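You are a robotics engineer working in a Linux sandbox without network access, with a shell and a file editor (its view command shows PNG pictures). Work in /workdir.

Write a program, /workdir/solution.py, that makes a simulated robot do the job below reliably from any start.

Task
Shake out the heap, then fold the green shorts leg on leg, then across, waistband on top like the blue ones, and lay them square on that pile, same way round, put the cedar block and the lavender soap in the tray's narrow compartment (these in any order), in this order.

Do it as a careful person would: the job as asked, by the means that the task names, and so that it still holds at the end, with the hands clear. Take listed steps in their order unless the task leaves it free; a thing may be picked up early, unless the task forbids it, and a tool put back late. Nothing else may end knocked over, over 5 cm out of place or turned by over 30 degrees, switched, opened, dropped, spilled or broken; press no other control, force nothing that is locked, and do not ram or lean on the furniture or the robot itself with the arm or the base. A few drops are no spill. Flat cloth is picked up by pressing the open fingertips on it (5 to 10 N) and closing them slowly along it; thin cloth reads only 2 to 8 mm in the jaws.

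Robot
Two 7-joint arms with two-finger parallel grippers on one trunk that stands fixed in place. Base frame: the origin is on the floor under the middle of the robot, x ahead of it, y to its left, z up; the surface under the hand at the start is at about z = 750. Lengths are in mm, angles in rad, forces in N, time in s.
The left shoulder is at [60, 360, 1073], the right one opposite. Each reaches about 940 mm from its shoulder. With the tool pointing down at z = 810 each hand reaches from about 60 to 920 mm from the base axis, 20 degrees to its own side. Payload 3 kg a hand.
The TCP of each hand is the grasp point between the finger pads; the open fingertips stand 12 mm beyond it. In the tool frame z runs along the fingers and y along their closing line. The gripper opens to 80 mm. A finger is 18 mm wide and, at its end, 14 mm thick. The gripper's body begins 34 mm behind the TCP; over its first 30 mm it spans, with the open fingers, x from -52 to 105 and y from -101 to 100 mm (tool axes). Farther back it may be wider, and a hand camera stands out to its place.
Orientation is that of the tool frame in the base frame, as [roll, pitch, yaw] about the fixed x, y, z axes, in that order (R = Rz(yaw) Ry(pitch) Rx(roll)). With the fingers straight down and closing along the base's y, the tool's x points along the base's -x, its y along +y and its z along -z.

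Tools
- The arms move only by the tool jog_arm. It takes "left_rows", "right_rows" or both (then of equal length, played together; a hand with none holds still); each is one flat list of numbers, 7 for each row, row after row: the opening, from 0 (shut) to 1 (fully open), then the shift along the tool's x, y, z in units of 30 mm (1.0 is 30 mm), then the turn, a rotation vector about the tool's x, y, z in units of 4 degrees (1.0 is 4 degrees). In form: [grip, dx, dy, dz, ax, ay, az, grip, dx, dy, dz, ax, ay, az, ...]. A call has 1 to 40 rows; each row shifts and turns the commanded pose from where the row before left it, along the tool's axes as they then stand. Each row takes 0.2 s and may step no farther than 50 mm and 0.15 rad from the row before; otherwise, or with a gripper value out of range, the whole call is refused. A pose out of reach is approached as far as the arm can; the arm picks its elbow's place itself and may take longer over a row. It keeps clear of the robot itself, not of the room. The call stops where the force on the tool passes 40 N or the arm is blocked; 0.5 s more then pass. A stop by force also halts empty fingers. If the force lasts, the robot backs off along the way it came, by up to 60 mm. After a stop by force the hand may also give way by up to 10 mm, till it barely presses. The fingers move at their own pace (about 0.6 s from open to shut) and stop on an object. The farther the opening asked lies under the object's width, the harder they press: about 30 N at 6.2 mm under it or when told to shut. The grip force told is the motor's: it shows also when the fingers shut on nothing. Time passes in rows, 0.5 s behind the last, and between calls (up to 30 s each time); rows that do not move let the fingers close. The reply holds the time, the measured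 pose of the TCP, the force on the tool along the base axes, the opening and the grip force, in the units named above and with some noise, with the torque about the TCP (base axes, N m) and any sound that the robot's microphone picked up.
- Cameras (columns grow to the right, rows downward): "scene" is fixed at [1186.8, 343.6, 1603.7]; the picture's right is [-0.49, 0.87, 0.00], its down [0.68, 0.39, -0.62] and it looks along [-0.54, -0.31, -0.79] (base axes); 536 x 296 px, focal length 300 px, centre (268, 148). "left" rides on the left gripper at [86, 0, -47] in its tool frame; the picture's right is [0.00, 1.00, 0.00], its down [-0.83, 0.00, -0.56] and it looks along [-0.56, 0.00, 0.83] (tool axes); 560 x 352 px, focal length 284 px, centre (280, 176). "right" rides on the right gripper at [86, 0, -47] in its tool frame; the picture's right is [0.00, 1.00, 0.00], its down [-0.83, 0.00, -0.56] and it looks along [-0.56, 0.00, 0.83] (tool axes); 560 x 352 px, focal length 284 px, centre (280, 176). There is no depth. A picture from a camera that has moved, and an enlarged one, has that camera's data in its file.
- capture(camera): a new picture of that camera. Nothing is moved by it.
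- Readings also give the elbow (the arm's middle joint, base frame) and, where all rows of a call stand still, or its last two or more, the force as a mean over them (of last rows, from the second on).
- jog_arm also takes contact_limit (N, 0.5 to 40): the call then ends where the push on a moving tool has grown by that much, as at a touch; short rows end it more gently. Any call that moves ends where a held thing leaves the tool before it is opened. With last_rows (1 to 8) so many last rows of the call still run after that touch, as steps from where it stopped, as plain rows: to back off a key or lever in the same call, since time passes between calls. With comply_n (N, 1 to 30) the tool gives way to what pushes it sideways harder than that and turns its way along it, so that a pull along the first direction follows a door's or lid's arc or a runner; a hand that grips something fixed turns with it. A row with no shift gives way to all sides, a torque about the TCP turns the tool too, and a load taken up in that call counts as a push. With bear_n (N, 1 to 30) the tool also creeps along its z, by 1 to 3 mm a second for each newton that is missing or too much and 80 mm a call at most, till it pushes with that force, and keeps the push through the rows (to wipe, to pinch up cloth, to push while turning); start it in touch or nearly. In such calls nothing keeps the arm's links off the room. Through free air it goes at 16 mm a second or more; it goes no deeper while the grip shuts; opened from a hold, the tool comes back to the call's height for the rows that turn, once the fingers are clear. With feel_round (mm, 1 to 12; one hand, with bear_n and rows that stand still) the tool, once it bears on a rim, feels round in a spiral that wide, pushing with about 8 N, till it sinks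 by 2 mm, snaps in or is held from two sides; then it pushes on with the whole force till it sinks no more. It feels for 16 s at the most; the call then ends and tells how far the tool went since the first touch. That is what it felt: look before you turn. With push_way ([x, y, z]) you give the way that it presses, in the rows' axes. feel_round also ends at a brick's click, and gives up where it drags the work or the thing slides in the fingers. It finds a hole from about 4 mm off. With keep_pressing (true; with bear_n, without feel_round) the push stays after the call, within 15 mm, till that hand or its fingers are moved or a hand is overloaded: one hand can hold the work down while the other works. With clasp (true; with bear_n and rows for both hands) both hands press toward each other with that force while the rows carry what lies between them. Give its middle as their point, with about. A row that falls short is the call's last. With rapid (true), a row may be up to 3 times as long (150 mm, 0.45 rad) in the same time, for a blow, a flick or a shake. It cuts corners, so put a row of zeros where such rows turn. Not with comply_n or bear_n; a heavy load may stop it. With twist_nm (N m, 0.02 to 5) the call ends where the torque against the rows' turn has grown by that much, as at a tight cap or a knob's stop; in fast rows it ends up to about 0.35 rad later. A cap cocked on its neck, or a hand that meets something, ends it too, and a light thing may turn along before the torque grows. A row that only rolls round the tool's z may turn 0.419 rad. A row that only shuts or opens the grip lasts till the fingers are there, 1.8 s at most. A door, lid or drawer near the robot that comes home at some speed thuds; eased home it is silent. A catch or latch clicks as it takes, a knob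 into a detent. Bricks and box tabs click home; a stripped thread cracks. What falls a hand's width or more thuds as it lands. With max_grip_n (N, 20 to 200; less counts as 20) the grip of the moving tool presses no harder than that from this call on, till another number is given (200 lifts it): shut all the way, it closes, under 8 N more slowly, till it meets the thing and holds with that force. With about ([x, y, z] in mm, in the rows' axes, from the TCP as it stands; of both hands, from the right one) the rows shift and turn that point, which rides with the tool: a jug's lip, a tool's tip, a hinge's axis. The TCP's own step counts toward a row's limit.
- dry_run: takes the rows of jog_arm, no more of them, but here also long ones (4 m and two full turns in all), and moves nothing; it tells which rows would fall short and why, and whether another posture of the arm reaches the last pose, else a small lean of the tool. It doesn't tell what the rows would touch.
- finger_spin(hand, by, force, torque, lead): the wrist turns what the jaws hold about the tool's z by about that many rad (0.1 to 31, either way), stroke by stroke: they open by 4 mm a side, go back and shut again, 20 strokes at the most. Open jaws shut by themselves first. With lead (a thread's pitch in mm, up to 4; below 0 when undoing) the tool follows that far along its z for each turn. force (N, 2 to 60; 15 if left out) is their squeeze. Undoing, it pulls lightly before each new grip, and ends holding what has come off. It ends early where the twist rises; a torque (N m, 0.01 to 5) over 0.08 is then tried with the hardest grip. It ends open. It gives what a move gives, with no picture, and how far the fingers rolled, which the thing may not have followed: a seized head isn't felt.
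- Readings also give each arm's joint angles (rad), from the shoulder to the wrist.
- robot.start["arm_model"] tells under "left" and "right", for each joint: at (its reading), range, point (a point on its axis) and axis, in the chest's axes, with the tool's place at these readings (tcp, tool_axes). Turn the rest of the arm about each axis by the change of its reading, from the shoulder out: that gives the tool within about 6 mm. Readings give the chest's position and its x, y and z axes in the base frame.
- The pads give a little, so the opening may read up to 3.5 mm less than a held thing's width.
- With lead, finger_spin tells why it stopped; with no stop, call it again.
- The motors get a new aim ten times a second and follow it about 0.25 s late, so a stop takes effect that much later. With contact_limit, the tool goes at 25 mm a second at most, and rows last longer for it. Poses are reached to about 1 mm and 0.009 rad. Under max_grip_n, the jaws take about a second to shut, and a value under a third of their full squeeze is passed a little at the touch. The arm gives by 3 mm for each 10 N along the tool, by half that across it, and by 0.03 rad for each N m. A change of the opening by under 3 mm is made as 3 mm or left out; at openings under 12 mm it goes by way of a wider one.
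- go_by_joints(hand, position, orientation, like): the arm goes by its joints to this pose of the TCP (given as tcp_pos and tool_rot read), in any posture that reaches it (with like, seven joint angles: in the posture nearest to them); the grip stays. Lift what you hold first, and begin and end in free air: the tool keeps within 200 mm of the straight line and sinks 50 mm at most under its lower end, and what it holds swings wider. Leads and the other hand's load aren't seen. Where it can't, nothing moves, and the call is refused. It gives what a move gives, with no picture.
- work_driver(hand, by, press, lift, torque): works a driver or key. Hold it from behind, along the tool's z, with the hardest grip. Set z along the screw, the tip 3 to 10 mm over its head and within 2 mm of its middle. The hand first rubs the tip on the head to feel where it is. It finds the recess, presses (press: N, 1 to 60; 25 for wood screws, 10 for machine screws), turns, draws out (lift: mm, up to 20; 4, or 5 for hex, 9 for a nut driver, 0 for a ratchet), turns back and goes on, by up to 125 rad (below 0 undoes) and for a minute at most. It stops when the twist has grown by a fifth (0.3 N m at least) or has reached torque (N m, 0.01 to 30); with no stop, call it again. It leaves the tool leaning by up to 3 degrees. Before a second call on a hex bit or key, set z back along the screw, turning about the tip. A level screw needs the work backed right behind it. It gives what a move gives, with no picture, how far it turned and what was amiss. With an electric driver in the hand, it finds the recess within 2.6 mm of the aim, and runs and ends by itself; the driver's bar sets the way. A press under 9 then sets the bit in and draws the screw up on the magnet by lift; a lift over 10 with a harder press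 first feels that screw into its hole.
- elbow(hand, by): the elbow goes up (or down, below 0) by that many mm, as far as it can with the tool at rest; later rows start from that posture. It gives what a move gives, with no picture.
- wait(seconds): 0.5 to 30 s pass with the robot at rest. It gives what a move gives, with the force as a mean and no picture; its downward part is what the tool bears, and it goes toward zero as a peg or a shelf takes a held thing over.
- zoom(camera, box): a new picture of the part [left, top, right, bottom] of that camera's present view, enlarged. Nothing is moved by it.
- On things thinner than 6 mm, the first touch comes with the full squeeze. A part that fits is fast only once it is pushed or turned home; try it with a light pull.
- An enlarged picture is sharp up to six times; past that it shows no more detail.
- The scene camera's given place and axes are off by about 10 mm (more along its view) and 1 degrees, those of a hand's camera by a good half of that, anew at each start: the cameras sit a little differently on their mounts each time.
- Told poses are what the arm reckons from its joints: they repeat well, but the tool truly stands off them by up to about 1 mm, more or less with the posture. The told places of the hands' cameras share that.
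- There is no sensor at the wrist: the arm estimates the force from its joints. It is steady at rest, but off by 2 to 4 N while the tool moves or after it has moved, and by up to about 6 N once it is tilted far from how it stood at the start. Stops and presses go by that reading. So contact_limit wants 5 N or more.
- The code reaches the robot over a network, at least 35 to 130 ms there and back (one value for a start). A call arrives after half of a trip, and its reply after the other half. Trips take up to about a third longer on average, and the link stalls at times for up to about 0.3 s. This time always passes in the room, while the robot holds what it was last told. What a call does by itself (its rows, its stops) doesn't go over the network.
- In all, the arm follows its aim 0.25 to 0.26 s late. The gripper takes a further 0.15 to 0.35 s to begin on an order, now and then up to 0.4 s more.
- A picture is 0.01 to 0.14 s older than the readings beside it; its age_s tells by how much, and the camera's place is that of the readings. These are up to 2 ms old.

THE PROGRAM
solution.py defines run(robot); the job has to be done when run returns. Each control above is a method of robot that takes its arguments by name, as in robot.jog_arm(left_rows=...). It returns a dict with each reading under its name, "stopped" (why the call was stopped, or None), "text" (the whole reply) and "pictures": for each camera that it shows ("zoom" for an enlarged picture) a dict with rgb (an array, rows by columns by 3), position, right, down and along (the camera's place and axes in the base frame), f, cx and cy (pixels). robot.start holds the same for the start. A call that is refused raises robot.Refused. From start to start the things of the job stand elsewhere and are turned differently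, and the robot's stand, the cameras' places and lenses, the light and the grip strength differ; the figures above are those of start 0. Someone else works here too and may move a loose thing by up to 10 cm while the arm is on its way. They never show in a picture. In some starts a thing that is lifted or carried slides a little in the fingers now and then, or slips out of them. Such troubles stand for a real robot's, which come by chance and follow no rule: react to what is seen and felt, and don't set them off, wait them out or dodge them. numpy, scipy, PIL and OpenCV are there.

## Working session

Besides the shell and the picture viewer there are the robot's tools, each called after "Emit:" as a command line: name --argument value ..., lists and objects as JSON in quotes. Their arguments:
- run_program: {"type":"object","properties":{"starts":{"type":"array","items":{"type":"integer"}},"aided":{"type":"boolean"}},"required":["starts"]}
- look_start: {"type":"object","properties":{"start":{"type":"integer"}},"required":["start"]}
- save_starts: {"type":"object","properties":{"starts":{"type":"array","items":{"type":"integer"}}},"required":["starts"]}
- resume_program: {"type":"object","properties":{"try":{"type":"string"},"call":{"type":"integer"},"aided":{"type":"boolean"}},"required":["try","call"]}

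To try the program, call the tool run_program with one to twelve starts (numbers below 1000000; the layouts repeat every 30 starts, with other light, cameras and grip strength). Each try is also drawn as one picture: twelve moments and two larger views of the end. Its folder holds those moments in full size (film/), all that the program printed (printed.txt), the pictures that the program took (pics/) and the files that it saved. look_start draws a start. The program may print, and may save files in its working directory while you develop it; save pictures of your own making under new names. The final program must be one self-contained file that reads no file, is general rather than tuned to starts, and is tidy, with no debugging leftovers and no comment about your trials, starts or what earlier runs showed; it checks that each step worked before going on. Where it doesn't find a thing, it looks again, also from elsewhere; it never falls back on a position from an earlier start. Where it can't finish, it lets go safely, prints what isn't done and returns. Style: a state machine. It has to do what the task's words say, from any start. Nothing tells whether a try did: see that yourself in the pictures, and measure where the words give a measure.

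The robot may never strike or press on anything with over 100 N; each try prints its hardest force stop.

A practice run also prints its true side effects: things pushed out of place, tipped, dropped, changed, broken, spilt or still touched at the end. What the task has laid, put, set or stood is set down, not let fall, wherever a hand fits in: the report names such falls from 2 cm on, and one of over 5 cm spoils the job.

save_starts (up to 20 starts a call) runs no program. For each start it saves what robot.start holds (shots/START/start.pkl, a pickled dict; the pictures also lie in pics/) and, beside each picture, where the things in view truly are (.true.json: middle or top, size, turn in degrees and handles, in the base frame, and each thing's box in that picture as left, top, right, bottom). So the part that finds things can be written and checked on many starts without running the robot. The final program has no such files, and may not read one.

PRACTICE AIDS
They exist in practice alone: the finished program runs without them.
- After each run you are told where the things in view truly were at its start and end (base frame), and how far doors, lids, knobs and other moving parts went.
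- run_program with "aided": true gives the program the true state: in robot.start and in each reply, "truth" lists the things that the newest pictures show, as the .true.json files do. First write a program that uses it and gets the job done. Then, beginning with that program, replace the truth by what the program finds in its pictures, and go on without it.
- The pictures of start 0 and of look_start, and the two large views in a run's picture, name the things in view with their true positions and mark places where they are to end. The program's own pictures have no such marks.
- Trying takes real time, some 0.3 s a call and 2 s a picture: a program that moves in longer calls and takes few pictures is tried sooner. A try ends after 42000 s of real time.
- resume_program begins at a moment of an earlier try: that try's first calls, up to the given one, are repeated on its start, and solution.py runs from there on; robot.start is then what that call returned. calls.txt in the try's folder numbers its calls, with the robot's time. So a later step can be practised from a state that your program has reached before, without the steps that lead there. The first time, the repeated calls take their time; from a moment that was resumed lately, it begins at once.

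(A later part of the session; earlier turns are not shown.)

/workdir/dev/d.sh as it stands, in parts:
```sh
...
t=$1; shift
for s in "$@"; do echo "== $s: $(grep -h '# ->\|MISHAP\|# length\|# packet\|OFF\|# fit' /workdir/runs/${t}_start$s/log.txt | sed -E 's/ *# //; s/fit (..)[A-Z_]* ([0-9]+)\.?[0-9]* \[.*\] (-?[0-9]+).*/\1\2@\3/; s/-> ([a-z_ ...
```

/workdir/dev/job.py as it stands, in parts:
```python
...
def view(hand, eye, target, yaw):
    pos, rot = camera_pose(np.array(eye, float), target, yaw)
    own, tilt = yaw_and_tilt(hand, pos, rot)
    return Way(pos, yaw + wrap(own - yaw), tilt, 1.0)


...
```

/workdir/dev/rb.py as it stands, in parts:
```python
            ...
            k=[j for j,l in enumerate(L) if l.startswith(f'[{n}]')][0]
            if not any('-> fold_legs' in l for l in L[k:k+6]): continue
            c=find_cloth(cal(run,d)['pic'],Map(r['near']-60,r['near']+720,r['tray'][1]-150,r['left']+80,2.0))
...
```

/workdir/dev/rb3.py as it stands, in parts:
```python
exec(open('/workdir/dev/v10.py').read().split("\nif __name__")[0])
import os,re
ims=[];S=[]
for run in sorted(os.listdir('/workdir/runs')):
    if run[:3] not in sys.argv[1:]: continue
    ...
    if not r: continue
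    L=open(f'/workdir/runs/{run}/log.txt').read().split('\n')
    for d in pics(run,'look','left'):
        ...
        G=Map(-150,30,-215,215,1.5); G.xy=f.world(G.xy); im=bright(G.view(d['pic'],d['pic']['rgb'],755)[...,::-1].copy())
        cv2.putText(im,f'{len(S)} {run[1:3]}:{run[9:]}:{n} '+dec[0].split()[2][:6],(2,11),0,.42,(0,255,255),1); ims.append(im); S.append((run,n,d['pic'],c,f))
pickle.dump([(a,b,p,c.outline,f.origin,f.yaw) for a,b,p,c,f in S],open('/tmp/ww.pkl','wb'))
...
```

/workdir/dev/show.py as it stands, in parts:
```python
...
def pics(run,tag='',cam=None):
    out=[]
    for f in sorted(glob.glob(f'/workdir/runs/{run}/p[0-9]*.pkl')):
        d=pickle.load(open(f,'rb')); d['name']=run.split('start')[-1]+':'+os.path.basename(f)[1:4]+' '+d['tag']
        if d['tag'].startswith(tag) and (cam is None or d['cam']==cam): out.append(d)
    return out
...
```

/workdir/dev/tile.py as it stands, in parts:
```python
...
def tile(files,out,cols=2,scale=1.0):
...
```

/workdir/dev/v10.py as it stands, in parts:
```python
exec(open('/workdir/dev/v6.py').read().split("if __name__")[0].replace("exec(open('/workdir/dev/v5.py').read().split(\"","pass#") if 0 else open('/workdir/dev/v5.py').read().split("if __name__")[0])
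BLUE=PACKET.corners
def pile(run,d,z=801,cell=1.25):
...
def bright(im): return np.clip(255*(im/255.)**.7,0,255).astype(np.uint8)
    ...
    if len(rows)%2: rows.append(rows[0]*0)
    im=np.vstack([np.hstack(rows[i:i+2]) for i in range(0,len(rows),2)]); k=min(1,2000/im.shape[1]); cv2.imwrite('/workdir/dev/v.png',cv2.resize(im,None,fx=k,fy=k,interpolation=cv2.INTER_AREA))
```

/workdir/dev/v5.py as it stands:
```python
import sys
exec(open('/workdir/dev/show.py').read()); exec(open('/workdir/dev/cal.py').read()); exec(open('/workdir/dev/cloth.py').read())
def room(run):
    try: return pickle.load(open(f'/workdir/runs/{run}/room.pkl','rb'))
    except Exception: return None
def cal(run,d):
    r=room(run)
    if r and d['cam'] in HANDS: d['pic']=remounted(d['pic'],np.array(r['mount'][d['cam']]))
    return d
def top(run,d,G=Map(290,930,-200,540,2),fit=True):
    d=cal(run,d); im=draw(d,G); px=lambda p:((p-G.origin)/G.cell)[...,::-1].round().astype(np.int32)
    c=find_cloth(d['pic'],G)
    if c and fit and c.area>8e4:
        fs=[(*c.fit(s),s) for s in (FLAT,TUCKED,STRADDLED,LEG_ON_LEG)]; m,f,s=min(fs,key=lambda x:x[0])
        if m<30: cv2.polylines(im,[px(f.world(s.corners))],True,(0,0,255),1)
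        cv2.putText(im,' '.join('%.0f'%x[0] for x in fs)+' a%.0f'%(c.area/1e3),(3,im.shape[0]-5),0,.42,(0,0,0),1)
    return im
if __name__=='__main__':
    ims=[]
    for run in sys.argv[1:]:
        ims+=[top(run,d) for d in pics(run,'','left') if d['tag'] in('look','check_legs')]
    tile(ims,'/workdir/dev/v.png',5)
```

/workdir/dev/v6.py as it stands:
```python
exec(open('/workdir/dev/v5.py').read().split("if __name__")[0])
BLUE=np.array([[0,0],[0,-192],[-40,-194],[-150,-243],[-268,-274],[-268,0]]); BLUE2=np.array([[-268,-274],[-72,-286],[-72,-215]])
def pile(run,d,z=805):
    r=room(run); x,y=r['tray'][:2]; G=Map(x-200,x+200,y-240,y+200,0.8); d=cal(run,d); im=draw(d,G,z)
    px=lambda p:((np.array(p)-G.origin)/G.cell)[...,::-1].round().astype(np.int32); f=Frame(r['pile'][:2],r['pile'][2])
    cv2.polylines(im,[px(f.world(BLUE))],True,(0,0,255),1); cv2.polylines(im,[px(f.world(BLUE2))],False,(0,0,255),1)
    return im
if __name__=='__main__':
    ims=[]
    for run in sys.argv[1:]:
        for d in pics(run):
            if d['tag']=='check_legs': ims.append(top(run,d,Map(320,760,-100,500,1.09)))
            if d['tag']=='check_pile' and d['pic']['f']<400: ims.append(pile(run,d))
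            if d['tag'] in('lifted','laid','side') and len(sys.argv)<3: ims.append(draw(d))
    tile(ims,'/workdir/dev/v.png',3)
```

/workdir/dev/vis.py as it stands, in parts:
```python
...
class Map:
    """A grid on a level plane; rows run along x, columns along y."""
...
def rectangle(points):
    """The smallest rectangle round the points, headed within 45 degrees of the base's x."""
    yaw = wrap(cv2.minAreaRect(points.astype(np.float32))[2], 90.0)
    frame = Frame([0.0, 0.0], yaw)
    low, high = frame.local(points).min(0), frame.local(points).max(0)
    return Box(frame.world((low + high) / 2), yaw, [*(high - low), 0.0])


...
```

```bash
cd /workdir && for s in 74 60 65 62; do echo == $s; grep -B3 'MISHAP' runs/026_start$s/log.txt | sed -E 's/ out of reach, approached as far as the arm can//g; s/array//g; s/  +/ /g; s/the arm would meet the other arm/MEET/g; s/ [0-9.]+s [0-9]+r//' | grep -v '^--\|OFF' | cut -c1-200; done
```

```text
== 74
[171] fold_legs L(802 152 838) g79.9 f(0 1 1) R(501 143 811) g80.0 f(0 1 1) | 403 -68 766 / 358 320 767 / 824 338 777 / 844 -17 781 / 833 148 769 0.7 792.0 
[172] fold_legs L(802 153 775) g79.9 f(1 0 2) R(501 143 774) g80.0 f(2 0 0) | 403 -68 766 / 358 320 767 / 824 338 777 / 844 -17 781 / 833 148 769 0.7 792.0 
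[173] fold_legs L(803 154 766) g8.3 f(-0 1 7) R(501 144 765) g0.0 f(-0 0 8) | 404 -66 766 / 365 310 769 / 827 318 782 / 849 -1 784 / 836 146 772 0.69 793.0 
 # MISHAP fold_legs the cloth is not in the fingers
[200] fold_legs L(790 125 837) g79.9 f(1 -1 0) R(485 125 811) g79.4 f(-1 -0 1) | 361 -36 767 / 364 421 764 / 830 309 772 / 835 -25 771 / 819 119 761 0.78 785.0 
[201] fold_legs L(789 124 775) g79.9 f(-1 1 0) R(486 125 773) g79.4 f(0 1 1) | 361 -36 767 / 364 421 764 / 830 309 772 / 835 -25 771 / 819 119 761 0.78 785.0 
[202] fold_legs L(790 124 767) g5.8 f(-0 -0 7) R(486 125 765) g0.0 f(3 -0 7) | 366 -34 768 / 372 410 765 / 834 273 770 / 832 -4 773 / 819 119 778 0.75 785.0 
 # MISHAP fold_legs the cloth is not in the fingers
[280] take_block L(453 191 1260) g80.0 f(-0 2 1) R(780 -264 769) g80.0 f(0 -0 2) | 580 -537 794 / 610 -554 800 / 682 -448 793 / 655 -471 824 / 670 -306 815 0.29 837.0 
[281] take_block L(453 191 1260) g80.0 f(-0 2 1) R(780 -264 769) g65.6 f(0 -1 2) | 580 -537 794 / 610 -554 800 / 682 -448 793 / 655 -471 824 / 670 -306 815 0.29 837.0 
[282] put_block L(453 191 1260) g80.0 f(0 1 1) R(778 -217 816) g0.0 f(-0 1 1) | 580 -537 794 / 610 -554 800 / 682 -448 793 / 655 -471 824 / 670 -306 815 0.29 837.0 stopped in row 4 (right hand): the h
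 # MISHAP put_block a move was stopped
== 60
[64] take_corners L(365 69 837) g75.8 f(1 -0 2) R(822 -45 841) g76.2 f(-1 0 1) | 837 -78 763 / 333 87 625 / 485 452 756 / 825 359 765 / 662 402 752 0.73 785.0 
[65] take_corners L(365 68 774) g75.8 f(1 2 2) R(816 -43 777) g76.2 f(-0 -2 1) | 839 -76 763 / 333 87 625 / 485 452 756 / 825 359 765 / 662 402 752 0.73 782.0 
[66] take_corners L(366 68 765) g0.0 f(-1 2 7) R(823 -45 768) g4.2 f(-3 1 6) | 853 -56 764 / 331 78 630 / 485 452 756 / 828 357 764 / 662 402 752 0.73 786.0 
 # MISHAP take_corners the cloth is not in the fingers
[74] take_corners L(369 74 835) g75.8 f(0 0 3) R(824 -43 837) g76.2 f(-2 -1 1) | 852 -63 757 / 333 85 625 / 485 452 756 / 828 357 764 / 662 402 752 0.73 783.0 
[75] take_corners L(369 74 772) g75.8 f(-2 1 4) R(818 -42 772) g76.2 f(-2 -0 1) | 852 -63 757 / 333 85 625 / 485 452 756 / 828 357 764 / 662 402 752 0.73 783.0 
[76] take_corners L(370 73 765) g0.6 f(-2 1 7) R(823 -42 765) g4.2 f(-2 -1 7) | 856 -49 762 / 326 76 631 / 485 452 756 / 828 357 764 / 662 402 752 0.73 785.0 
 # MISHAP take_corners the cloth is not in the fingers
[276] spread L(531 370 1340) g2.2 f(2 0 1) R(532 25 1339) g5.4 f(0 -0 -2) | 654 440 885 / 755 54 936 / 546 13 1333 / 508 372 1324 / 503 193 1324 0.35 1346.0 
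[277] spread L(280 371 1331) g2.6 f(-1 -2 1) R(280 25 1330) g5.4 f(0 1 -2) | 374 444 870 / 391 40 878 / 293 13 1324 / 257 373 1315 / 252 193 1315 0.17 1337.0 
[278] spread L(544 373 809) g0.0 f(-0 1 1) R(545 24 808) g5.4 f(-2 -2 -0) | 324 154 331 / 357 -92 528 / 558 12 802 / 343 318 781 / 450 165 798 0.26 815.0 stopped in row 20 (left hand): the held thing 
 # MISHAP spread a move was stopped
== 65
 # -> take_corners hems ['heap', 'heap', 'ends'] 93788.0
[156] take_corners L(880 418 918) g76.0 f(0 1 1) R(705 28 917) g76.0 f(-2 0 -0) | 830 -90 752 / 843 430 807 / 865 445 802 / 654 169 752 / 779 296 768 0.36 823.0 
[157] capture left take_corners
 # MISHAP take_corners the corner is no longer there
 # -> take_corners hems ['heap', 'heap', 'ends'] 94472.0
[162] take_corners L(882 423 918) g76.0 f(-1 2 -0) R(707 24 916) g76.0 f(-2 2 -0) | 830 -90 752 / 843 430 807 / 865 445 802 / 654 169 752 / 779 296 768 0.36 823.0 
[163] capture left take_corners
 # MISHAP take_corners the corner is no longer there
[168] lift_heap L(898 435 841) g76.0 f(-1 1 1) R(533 -340 1126) g80.0 f(-2 0 0) | 830 -90 752 / 843 430 807 / 865 445 802 / 654 169 752 / 779 296 768 0.36 823.0 
[169] lift_heap L(894 433 775) g76.0 f(-0 1 1) R(533 -339 1126) g80.0 f(-3 1 0) | 830 -90 752 / 849 420 787 / 866 446 796 / 654 169 752 / 779 297 768 0.37 810.0 
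[170] lift_heap L(900 436 765) g0.0 f(-4 0 5) R(533 -339 1126) g80.0 f(-2 1 0) | 830 -90 752 / 853 412 773 / 876 428 780 / 654 169 752 / 779 297 768 0.36 810.0 
 # MISHAP lift_heap the cloth is not in the fingers
[274] take_corners L(360 48 837) g75.4 f(-0 1 0) R(835 -41 840) g76.0 f(-0 -1 -1) | 331 64 641 / 859 -58 767 / 837 340 762 / 489 424 762 / 674 369 752 0.7 785.0 
[275] take_corners L(360 47 774) g75.4 f(1 1 1) R(828 -40 774) g76.0 f(-1 -1 1) | 331 64 641 / 859 -58 767 / 837 340 762 / 489 424 762 / 674 369 752 0.7 785.0 
[276] take_corners L(360 48 765) g0.0 f(0 -1 7) R(836 -40 769) g4.4 f(-3 -2 7) | 327 51 650 / 862 -52 777 / 840 336 759 / 489 424 762 / 674 369 752 0.71 789.0 
 # MISHAP take_corners the cloth is not in the fingers
== 62
[249] take_corners L(812 72 777) g75.7 f(1 1 1) R(516 -21 773) g76.0 f(-0 -0 0) | 820 407 798 / 335 329 668 / 505 -47 764 / 835 51 758 / 681 17 754 0.7 798.0 
[250] take_corners L(811 72 774) g75.7 f(0 -1 1) R(515 -20 768) g76.0 f(1 -1 1) | 820 407 798 / 335 329 668 / 504 -46 764 / 835 51 758 / 681 17 754 0.7 798.0 left hand: row 2 (row 2: joint 1, 2 at its
[251] spread L(533 289 1340) g0.0 f(-2 -1 1) R(530 2 1340) g0.0 f(-0 -1 -0) | 820 407 798 / 335 329 668 / 505 -47 765 / 835 51 758 / 681 17 754 0.7 798.0 
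 # MISHAP spread the cloth is not in the fingers
[263] take_corners L(812 74 776) g76.0 f(-0 0 1) R(515 -21 774) g75.7 f(-0 1 1) | 820 407 798 / 335 329 668 / 505 -47 765 / 835 51 758 / 681 17 754 0.7 798.0 
[264] take_corners L(812 73 773) g76.0 f(0 -1 1) R(515 -21 769) g75.7 f(-0 2 2) | 820 407 798 / 335 329 668 / 504 -47 764 / 835 51 758 / 681 17 754 0.7 798.0 left hand: row 3 (row 3: joint 1, 2 at its
[265] spread L(531 290 1340) g0.0 f(0 -1 -1) R(530 1 1339) g0.0 f(0 -0 1) | 820 407 798 / 335 329 668 / 505 -47 765 / 835 51 758 / 681 17 754 0.7 798.0 
 # MISHAP spread the cloth is not in the fingers
```

```bash
cd /workdir && cat > dev/rb6.py <<'E'
exec(open('/workdir/dev/v10.py').read().split("\nif __name__")[0])
import os,re
ims=[]
for run in sorted(os.listdir('/workdir/runs')):
    if run[:3] not in sys.argv[1:]: continue
    r=room(run)
    if not r: continue
    L=open(f'/workdir/runs/{run}/log.txt').read().split('\n')
    for d in pics(run,'look','left'):
        n=int(d['name'].split(':')[1][:3]); k=[j for j,l in enumerate(L) if l.startswith(f'[{n}]')][0]
        if not any('-> fold_legs' in l for l in L[k:k+6]): continue
        rows=[l for l in L[k:k+16] if ' fold_legs L' in l]
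        if len(rows)<6: continue
        m=re.search(r'R\((\S+) (\S+) \S+\) g(\S+)',rows[2]); x,y=float(m[1]),float(m[2])
        gs=[re.search(r'R\(\S+ \S+ \S+\) g(\S+)',l)[1] for l in rows[5:7]]
        G=Map(x-110,x+130,y-90,y+90,1.25); d=cal(run,d); im=bright(G.view(d['pic'],d['pic']['rgb'],755)[...,::-1].copy())
        for s in(-1,1): cv2.rectangle(im,(int((90+s*40)/1.25),int(101/1.25)),(int((90+s*54)/1.25),int(119/1.25)),(0,0,255),1)
        cv2.putText(im,f'{run[1:3]}:{run[9:]} '+' '.join(gs),(2,11),0,.4,(0,255,255),1); ims.append(im[:192,:144])
tile(ims,'/workdir/dev/v.png',13)
E
python3 dev/rb6.py 022 024 026
```

```text
(no output)
```

View /workdir/dev/v.png

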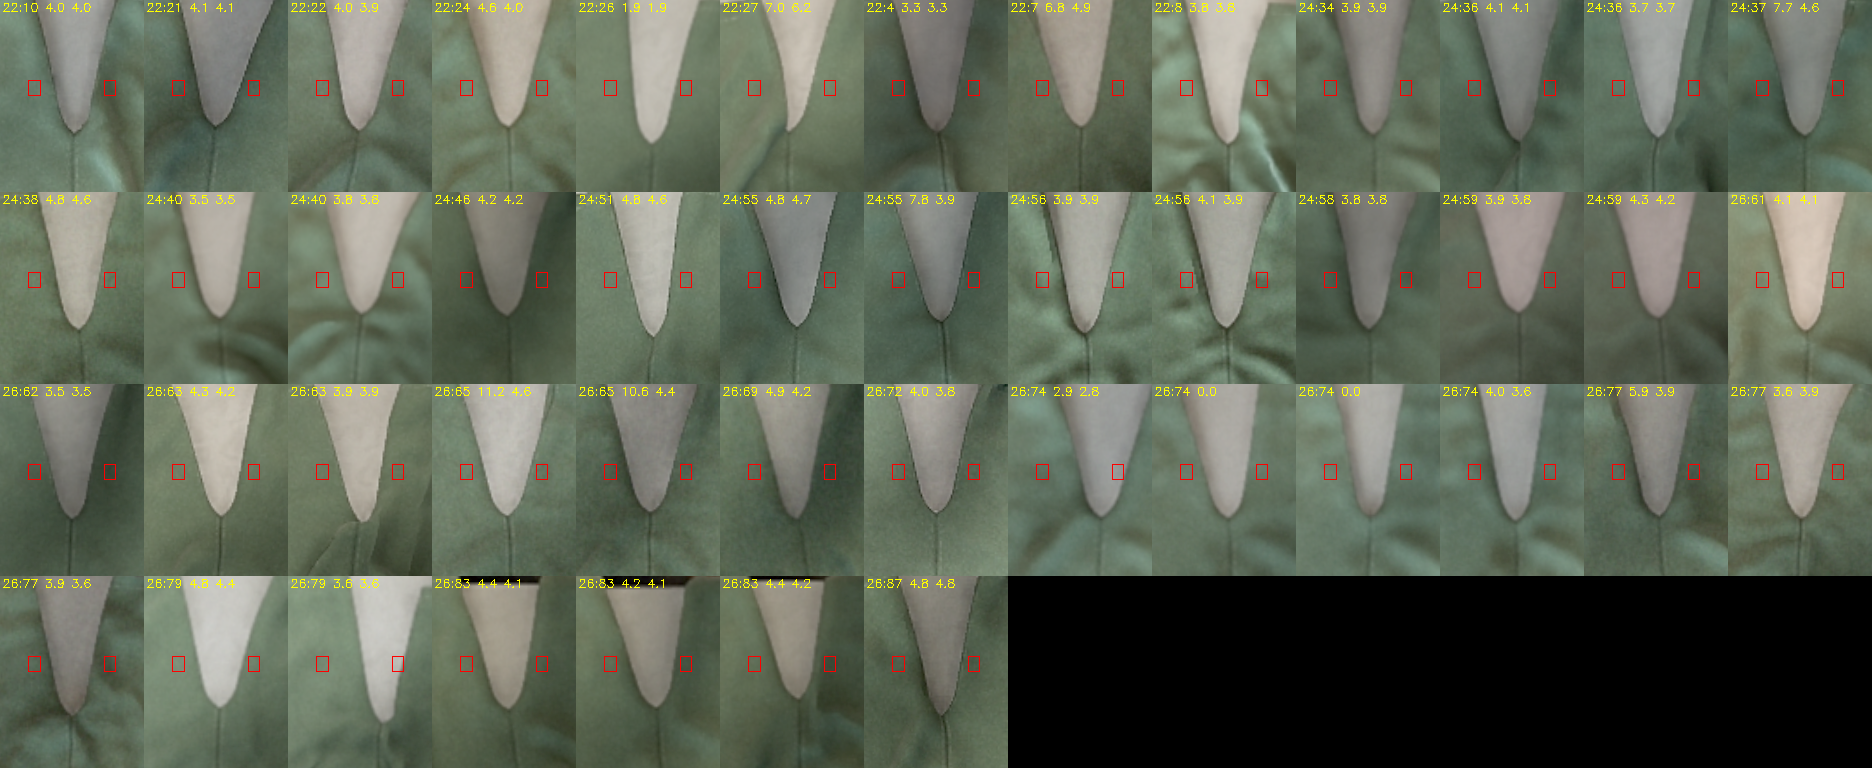

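```bash
cd /workdir; wc -l dev/core.py dev/vis.py dev/cal.py dev/cloth.py dev/job.py; cat dev/core.py
```

```text
  300 dev/core.py
  173 dev/vis.py
   70 dev/cal.py
  246 dev/cloth.py
  691 dev/job.py
 1480 total
from collections import Counter
from contextlib import suppress

import cv2
import numpy as np
from scipy import ndimage, optimize
from scipy.spatial import cKDTree
from scipy.spatial.transform import Rotation

HANDS = ("left", "right")
SIDE = {"left": 1.0, "right": -1.0}
OTHER = {"left": "right", "right": "left"}
SHOULDER = {"left": np.array([60.0, 360.0, 1073.0]), "right": np.array([60.0, -360.0, 1073.0])}
TABLE_Z = 750.0
TIP = 12.0                 # the fingertips stand this far beyond the TCP
WRIST_BACK = 207.0         # from the TCP back to the wrist, along the tool
WRIST_OFFSET = 88.0        # from the tool's axis to the wrist's centre
WRIST_REACH = 695.0        # shoulder to wrist centre, with a margin
WRIST_NEAR = 275.0         # the same with the elbow folded
CAMERA_AT = np.array([86.0, 0.0, -47.0])
CAMERA_AXES = np.array([[0.0, 1.0, 0.0], [-0.8268, 0.0, -0.5625], [-0.5625, 0.0, 0.8268]]).T
BODY = np.array([[x, y, -34.0] for x in (-52, 0, 45) for y in (-100, -50, 0, 50, 100)]
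                + [[105.0, y, -34.0] for y in (-25, 25)])
UP = np.array([0.0, 0.0, 1.0])
UPRIGHT = np.zeros(2)
EASY_POSTURE = [0.0, 0.0, 0.0, 2.0, 0.0, 1.0, 0.0]
ROLL_RANGE = (-3.4, 1.85)  # of the last joint, with a margin

TRAY = np.array([340.0, 440.0, 24.0])
TRAY_FLOOR = 6.0
NARROW_AT = 169.0          # from the tray's middle to that of its narrow compartment
NARROW = np.array([324.0, 86.0, 24.0])
PILE_Z = TABLE_Z + 36.0
FOLDED = np.array([265.0, 285.0])
BLOCKS = {"cedar block": ("cedar", (70.0, 40.0, 22.0)), "lavender soap": ("soap", (66.0, 42.0, 24.0))}


# ---------------------------------------------------------------- geometry

def unit(v):
    v = np.asarray(v, float)
    return v / max(np.linalg.norm(v), 1e-9)


def heading(v):
    return float(np.degrees(np.arctan2(v[1], v[0])))


def direction(degrees):
    return np.array([np.cos(np.radians(degrees)), np.sin(np.radians(degrees))])


def wrap(degrees, period=360.0):
    return (degrees + period / 2) % period - period / 2


def left_of(v):
    return np.array([-v[1], v[0]])


def at(xy, z):
    return np.array([xy[0], xy[1], z], float)


def turn(axis, degrees):
    return Rotation.from_rotvec(unit(axis) * np.radians(degrees)).as_matrix()


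def down(yaw):
    """Fingers down. At yaw 0 they close along y and the camera is on the robot's side."""
    return turn(UP, yaw) @ np.diag([-1.0, 1.0, -1.0])


def tip_toward(rot, way, degrees):
    """Swings the fingers toward a level direction."""
    return turn([way[1], -way[0], 0.0], degrees) @ rot


def wrist_state(hand, pos, rot):
    """Distance from the shoulder to the wrist's centre, and the roll of the last joint."""
    back = SHOULDER[hand] - (pos - WRIST_BACK * rot[:, 2])
    inward = unit(back - rot[:, 2] * (back @ rot[:, 2]))
    roll = np.degrees(np.arctan2(-np.cross(inward, rot[:, 0]) @ rot[:, 2], inward @ rot[:, 0]))
    return np.linalg.norm(back - WRIST_OFFSET * inward), wrap(SIDE[hand] * roll + 45.0) - 45.0


def within_reach(hand, pos, rot):
    """The orientation, leaned outward or inward just as far as it takes to reach the position."""
    outward = unit((pos - SHOULDER[hand])[:2])
    if wrist_state(hand, pos, rot)[0] < WRIST_NEAR:
        outward = -outward
    best = None
    for lean in np.arange(0.0, 71.0, 1.0):
        leaned = tip_toward(rot, outward, lean)
        stretch = wrist_state(hand, pos, leaned)[0]
        excess = max(stretch - WRIST_REACH, WRIST_NEAR - stretch)
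        if excess <= 0.0:
            return leaned
        if best is None or excess < best[0]:
            best = excess, leaned
    return best[1]


def lowest_height(rot):
    """How low the TCP may go with the gripper's body still well clear of the table."""
    return TABLE_Z + 14.0 - (BODY @ rot.T)[:, 2].min()


def camera_pose(eye, target, yaw):
    """Tool pose that puts a hand's camera at the eye, looking at the target."""
    along = unit(np.asarray(target, float) - eye)
    right = at(direction(yaw + 90.0), 0.0)
    right = unit(right - along * (right @ along))
    rot = np.stack([right, np.cross(along, right), along], 1) @ CAMERA_AXES.T
    rot = Rotation.from_matrix(rot).as_matrix()
    return np.asarray(eye, float) - rot @ CAMERA_AT, rot


def project(pic, points):
    rel = np.asarray(points, float) - pic["position"]
    depth = np.maximum(rel @ pic["along"], 1.0)
    return np.stack([pic["cx"] + pic["f"] * (rel @ pic["right"]) / depth,
                     pic["cy"] + pic["f"] * (rel @ pic["down"]) / depth], -1)


def unproject(pic, pixels, z):
    pixels = np.asarray(pixels, float)
    ray = ((pixels[..., :1] - pic["cx"]) * pic["right"]
           + (pixels[..., 1:] - pic["cy"]) * pic["down"]) / pic["f"] + pic["along"]
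    return pic["position"] + ray * ((z - pic["position"][2]) / ray[..., 2:])


# ---------------------------------------------------------------- the arms

class Way:
    """A waypoint of one hand. What is left out stays as it was."""

    def __init__(self, pos=None, yaw=None, tilt=None, grip=None):
        self.pos, self.yaw, self.tilt, self.grip = pos, yaw, tilt, grip


def tilt_toward(way, degrees):
    """A tilt: the level vector toward which the fingers swing, as long as the angle."""
    return unit(way[:2]) * degrees


def orientation(yaw, tilt):
    angle = np.linalg.norm(tilt)
    return tip_toward(down(yaw), tilt, angle) if angle > 1e-6 else down(yaw)


def yaw_and_tilt(hand, pos, rot):
    """Splits an orientation into a tilt and the yaw on the wrist's own side of its limits."""
    angle = np.degrees(np.arccos(np.clip(-rot[2, 2], -1.0, 1.0)))
    tilt = tilt_toward(rot[:2, 2], angle)
    upright = tip_toward(rot, tilt, -angle) if angle > 1e-6 else rot
    return wrist_yaw(hand, pos, heading(-upright[:2, 0])), tilt


def wrist_yaw(hand, pos, yaw):
    middle = heading(pos - SHOULDER[hand]) - 45.0 * SIDE[hand]
    return middle + wrap(yaw - middle)


class Arms:
    """Both arms, moved through waypoints in the base frame."""

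    def __init__(self, robot):
        self.robot = robot
        self.last = robot.start
        self.grip = {h: self.gap(h) / 80.0 if self.gap(h) > 15.0 else 0.0 for h in HANDS}
        self.grip = {h: min(g, 1.0) for h, g in self.grip.items()}
        self.aim = {h: (self.pos(h), self.rot(h)) for h in HANDS}
        self.wish = {h: yaw_and_tilt(h, *self.aim[h]) for h in HANDS}

    def pos(self, hand):
        return np.array(self.last[hand + "_tcp_pos"], float)

    def rot(self, hand):
        return Rotation.from_euler("xyz", self.last[hand + "_tool_rot"]).as_matrix()

    def gap(self, hand):
        return float(self.last[hand + "_finger_gap"])

    def force(self, hand):
        return np.array(self.last[hand + "_force"], float)

    def call(self, name, **arguments):
        reply = getattr(self.robot, name)(**arguments)
        if "left_tcp_pos" in reply:
            self.last = reply
        return reply

    def picture(self, camera):
        return self.call("capture", camera=camera)["pictures"][camera]

    def zoom(self, camera, box):
        return self.call("zoom", camera=camera, box=[int(v) for v in box])["pictures"]["zoom"]

    def jump(self, hand, pos, rot):
        """Goes to a pose by the joints, in the posture that leaves them most room."""
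        with suppress(self.robot.Refused):
            self.call("go_by_joints", hand=hand, position=[float(v) for v in pos], like=EASY_POSTURE,
                      orientation=[float(v) for v in Rotation.from_matrix(rot).as_euler("xyz")])
            self.aim[hand] = self.pos(hand), self.rot(hand)
            self.wish[hand] = yaw_and_tilt(hand, *self.aim[hand])

    def wound_up(self, hand):
        """Over many moves the shoulder's joints wind up against each other."""
        joints = self.last[hand + "_joint angles"]
        return max(abs(joints[0]), abs(joints[2])) > 0.8

    def ease(self, hand):
        """Rolls the hand back if its last joint is near an end."""
        roll = self.last[hand + "_joint angles"][6]
        back = SIDE[hand] * np.sign(roll - np.clip(roll, *ROLL_RANGE))
        if back:
            pos, rot = self.aim[hand]
            self.play({hand: [(pos, rot @ turn(UP, back * angle), self.grip[hand]) for angle in (8, 16, 24, 32)]})
            self.wish[hand] = yaw_and_tilt(hand, *self.aim[hand])

    def rows(self, hand, track):
        pos, rot = self.aim[hand]
        rows = []
        for next_pos, next_rot, grip in track:
            shift = rot.T @ (next_pos - pos) / 30.0
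            spin = Rotation.from_matrix(rot.T @ next_rot).as_rotvec() / np.radians(4.0)
            rows += [float(v) for v in (grip, *shift, *spin)]
            pos, rot = next_pos, next_rot
        return rows

    def play(self, tracks, **options):
        """Plays tracks of (position, orientation, grip). True if all hands got to their ends."""
        length = len(next(iter(tracks.values())))
        for first in range(0, length, 40):
            parts = {h: track[first:first + 40] for h, track in tracks.items()}
            reply = self.call("jog_arm", **{h + "_rows": self.rows(h, p) for h, p in parts.items()},
                              **options)
            arrived = not reply["stopped"]
            for hand, part in parts.items():
                pos, rot, self.grip[hand] = part[-1]
                there = (np.linalg.norm(self.pos(hand) - pos) < 12.0
                         and Rotation.from_matrix(rot.T @ self.rot(hand)).magnitude() < 0.08)
                if there and not reply["stopped"] and "bear_n" not in options:
                    self.aim[hand] = pos, rot
                else:
                    self.aim[hand] = self.pos(hand), self.rot(hand)
                    if not there and "bear_n" not in options:
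                        self.wish[hand] = yaw_and_tilt(hand, *self.aim[hand])
                        arrived = False
            if not arrived:
                return False
        return True

    def plan(self, ways, step, spin):
        state = {h: (self.aim[h][0], *self.wish[h], self.grip[h]) for h in ways}
        tracks = {h: [] for h in ways}
        for leg in zip(*ways.values()):
            goal = {h: tuple(old if new is None else new for old, new in
                             zip(state[h], (w.pos, w.yaw, w.tilt, w.grip))) for h, w in zip(ways, leg)}
            before = {h: tracks[h][-1][1] if tracks[h] else self.aim[h][1] for h in ways}
            count = max(max(np.linalg.norm(np.asarray(goal[h][0]) - state[h][0]) / step,
                            np.hypot(goal[h][1] - state[h][1],
                                     np.linalg.norm(goal[h][2] - state[h][2])) / spin)
                        for h in ways)
            count = max(int(np.ceil(count - 1e-6)), 1)
            samples = {h: [self.sample(h, state[h], goal[h], (i + 1) / count) for i in range(count)]
                       for h in ways}
            for i in range(count):
                swing = max(np.degrees(Rotation.from_matrix(before[h].T @ samples[h][i][1]).magnitude())
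                            for h in ways)
                pieces = max(int(np.ceil(swing / (spin + 0.3))), 1)
                for h in ways:
                    start = tracks[h][-1][0] if tracks[h] else self.aim[h][0]
                    pos, rot, grip = samples[h][i]
                    twist = Rotation.from_matrix(before[h].T @ rot).as_rotvec()
                    tracks[h] += [(start + (pos - start) * t,
                                   before[h] @ Rotation.from_rotvec(twist * t).as_matrix(), grip)
                                  for t in np.arange(1, pieces + 1) / pieces]
                    before[h] = rot
            state = goal
        for h in ways:
            self.wish[h] = state[h][1], np.asarray(state[h][2], float)
        return tracks

    @staticmethod
    def sample(hand, start, goal, t):
        pos, yaw, tilt = (a + (np.asarray(b, float) - a) * t for a, b in zip(start[:3], goal[:3]))
        rot = within_reach(hand, pos, orientation(yaw, tilt))
        return at(pos, max(pos[2], lowest_height(rot))), rot, goal[3]

    def move(self, ways, step=48.0, hold=0, **options):
        """Moves the named hands together, each through its own list of waypoints."""
        ways = {h: w if isinstance(w, list) else [w] for h, w in ways.items()}
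        longest = max(len(w) for w in ways.values())
        ways = {h: w + [Way()] * (longest - len(w)) for h, w in ways.items()}
        if step > 49.0:
            options["rapid"] = True
        tracks = self.plan(ways, step, 17.0 if step > 49.0 else 8.0)
        return self.play({h: t + t[-1:] * hold for h, t in tracks.items()}, **options)
```

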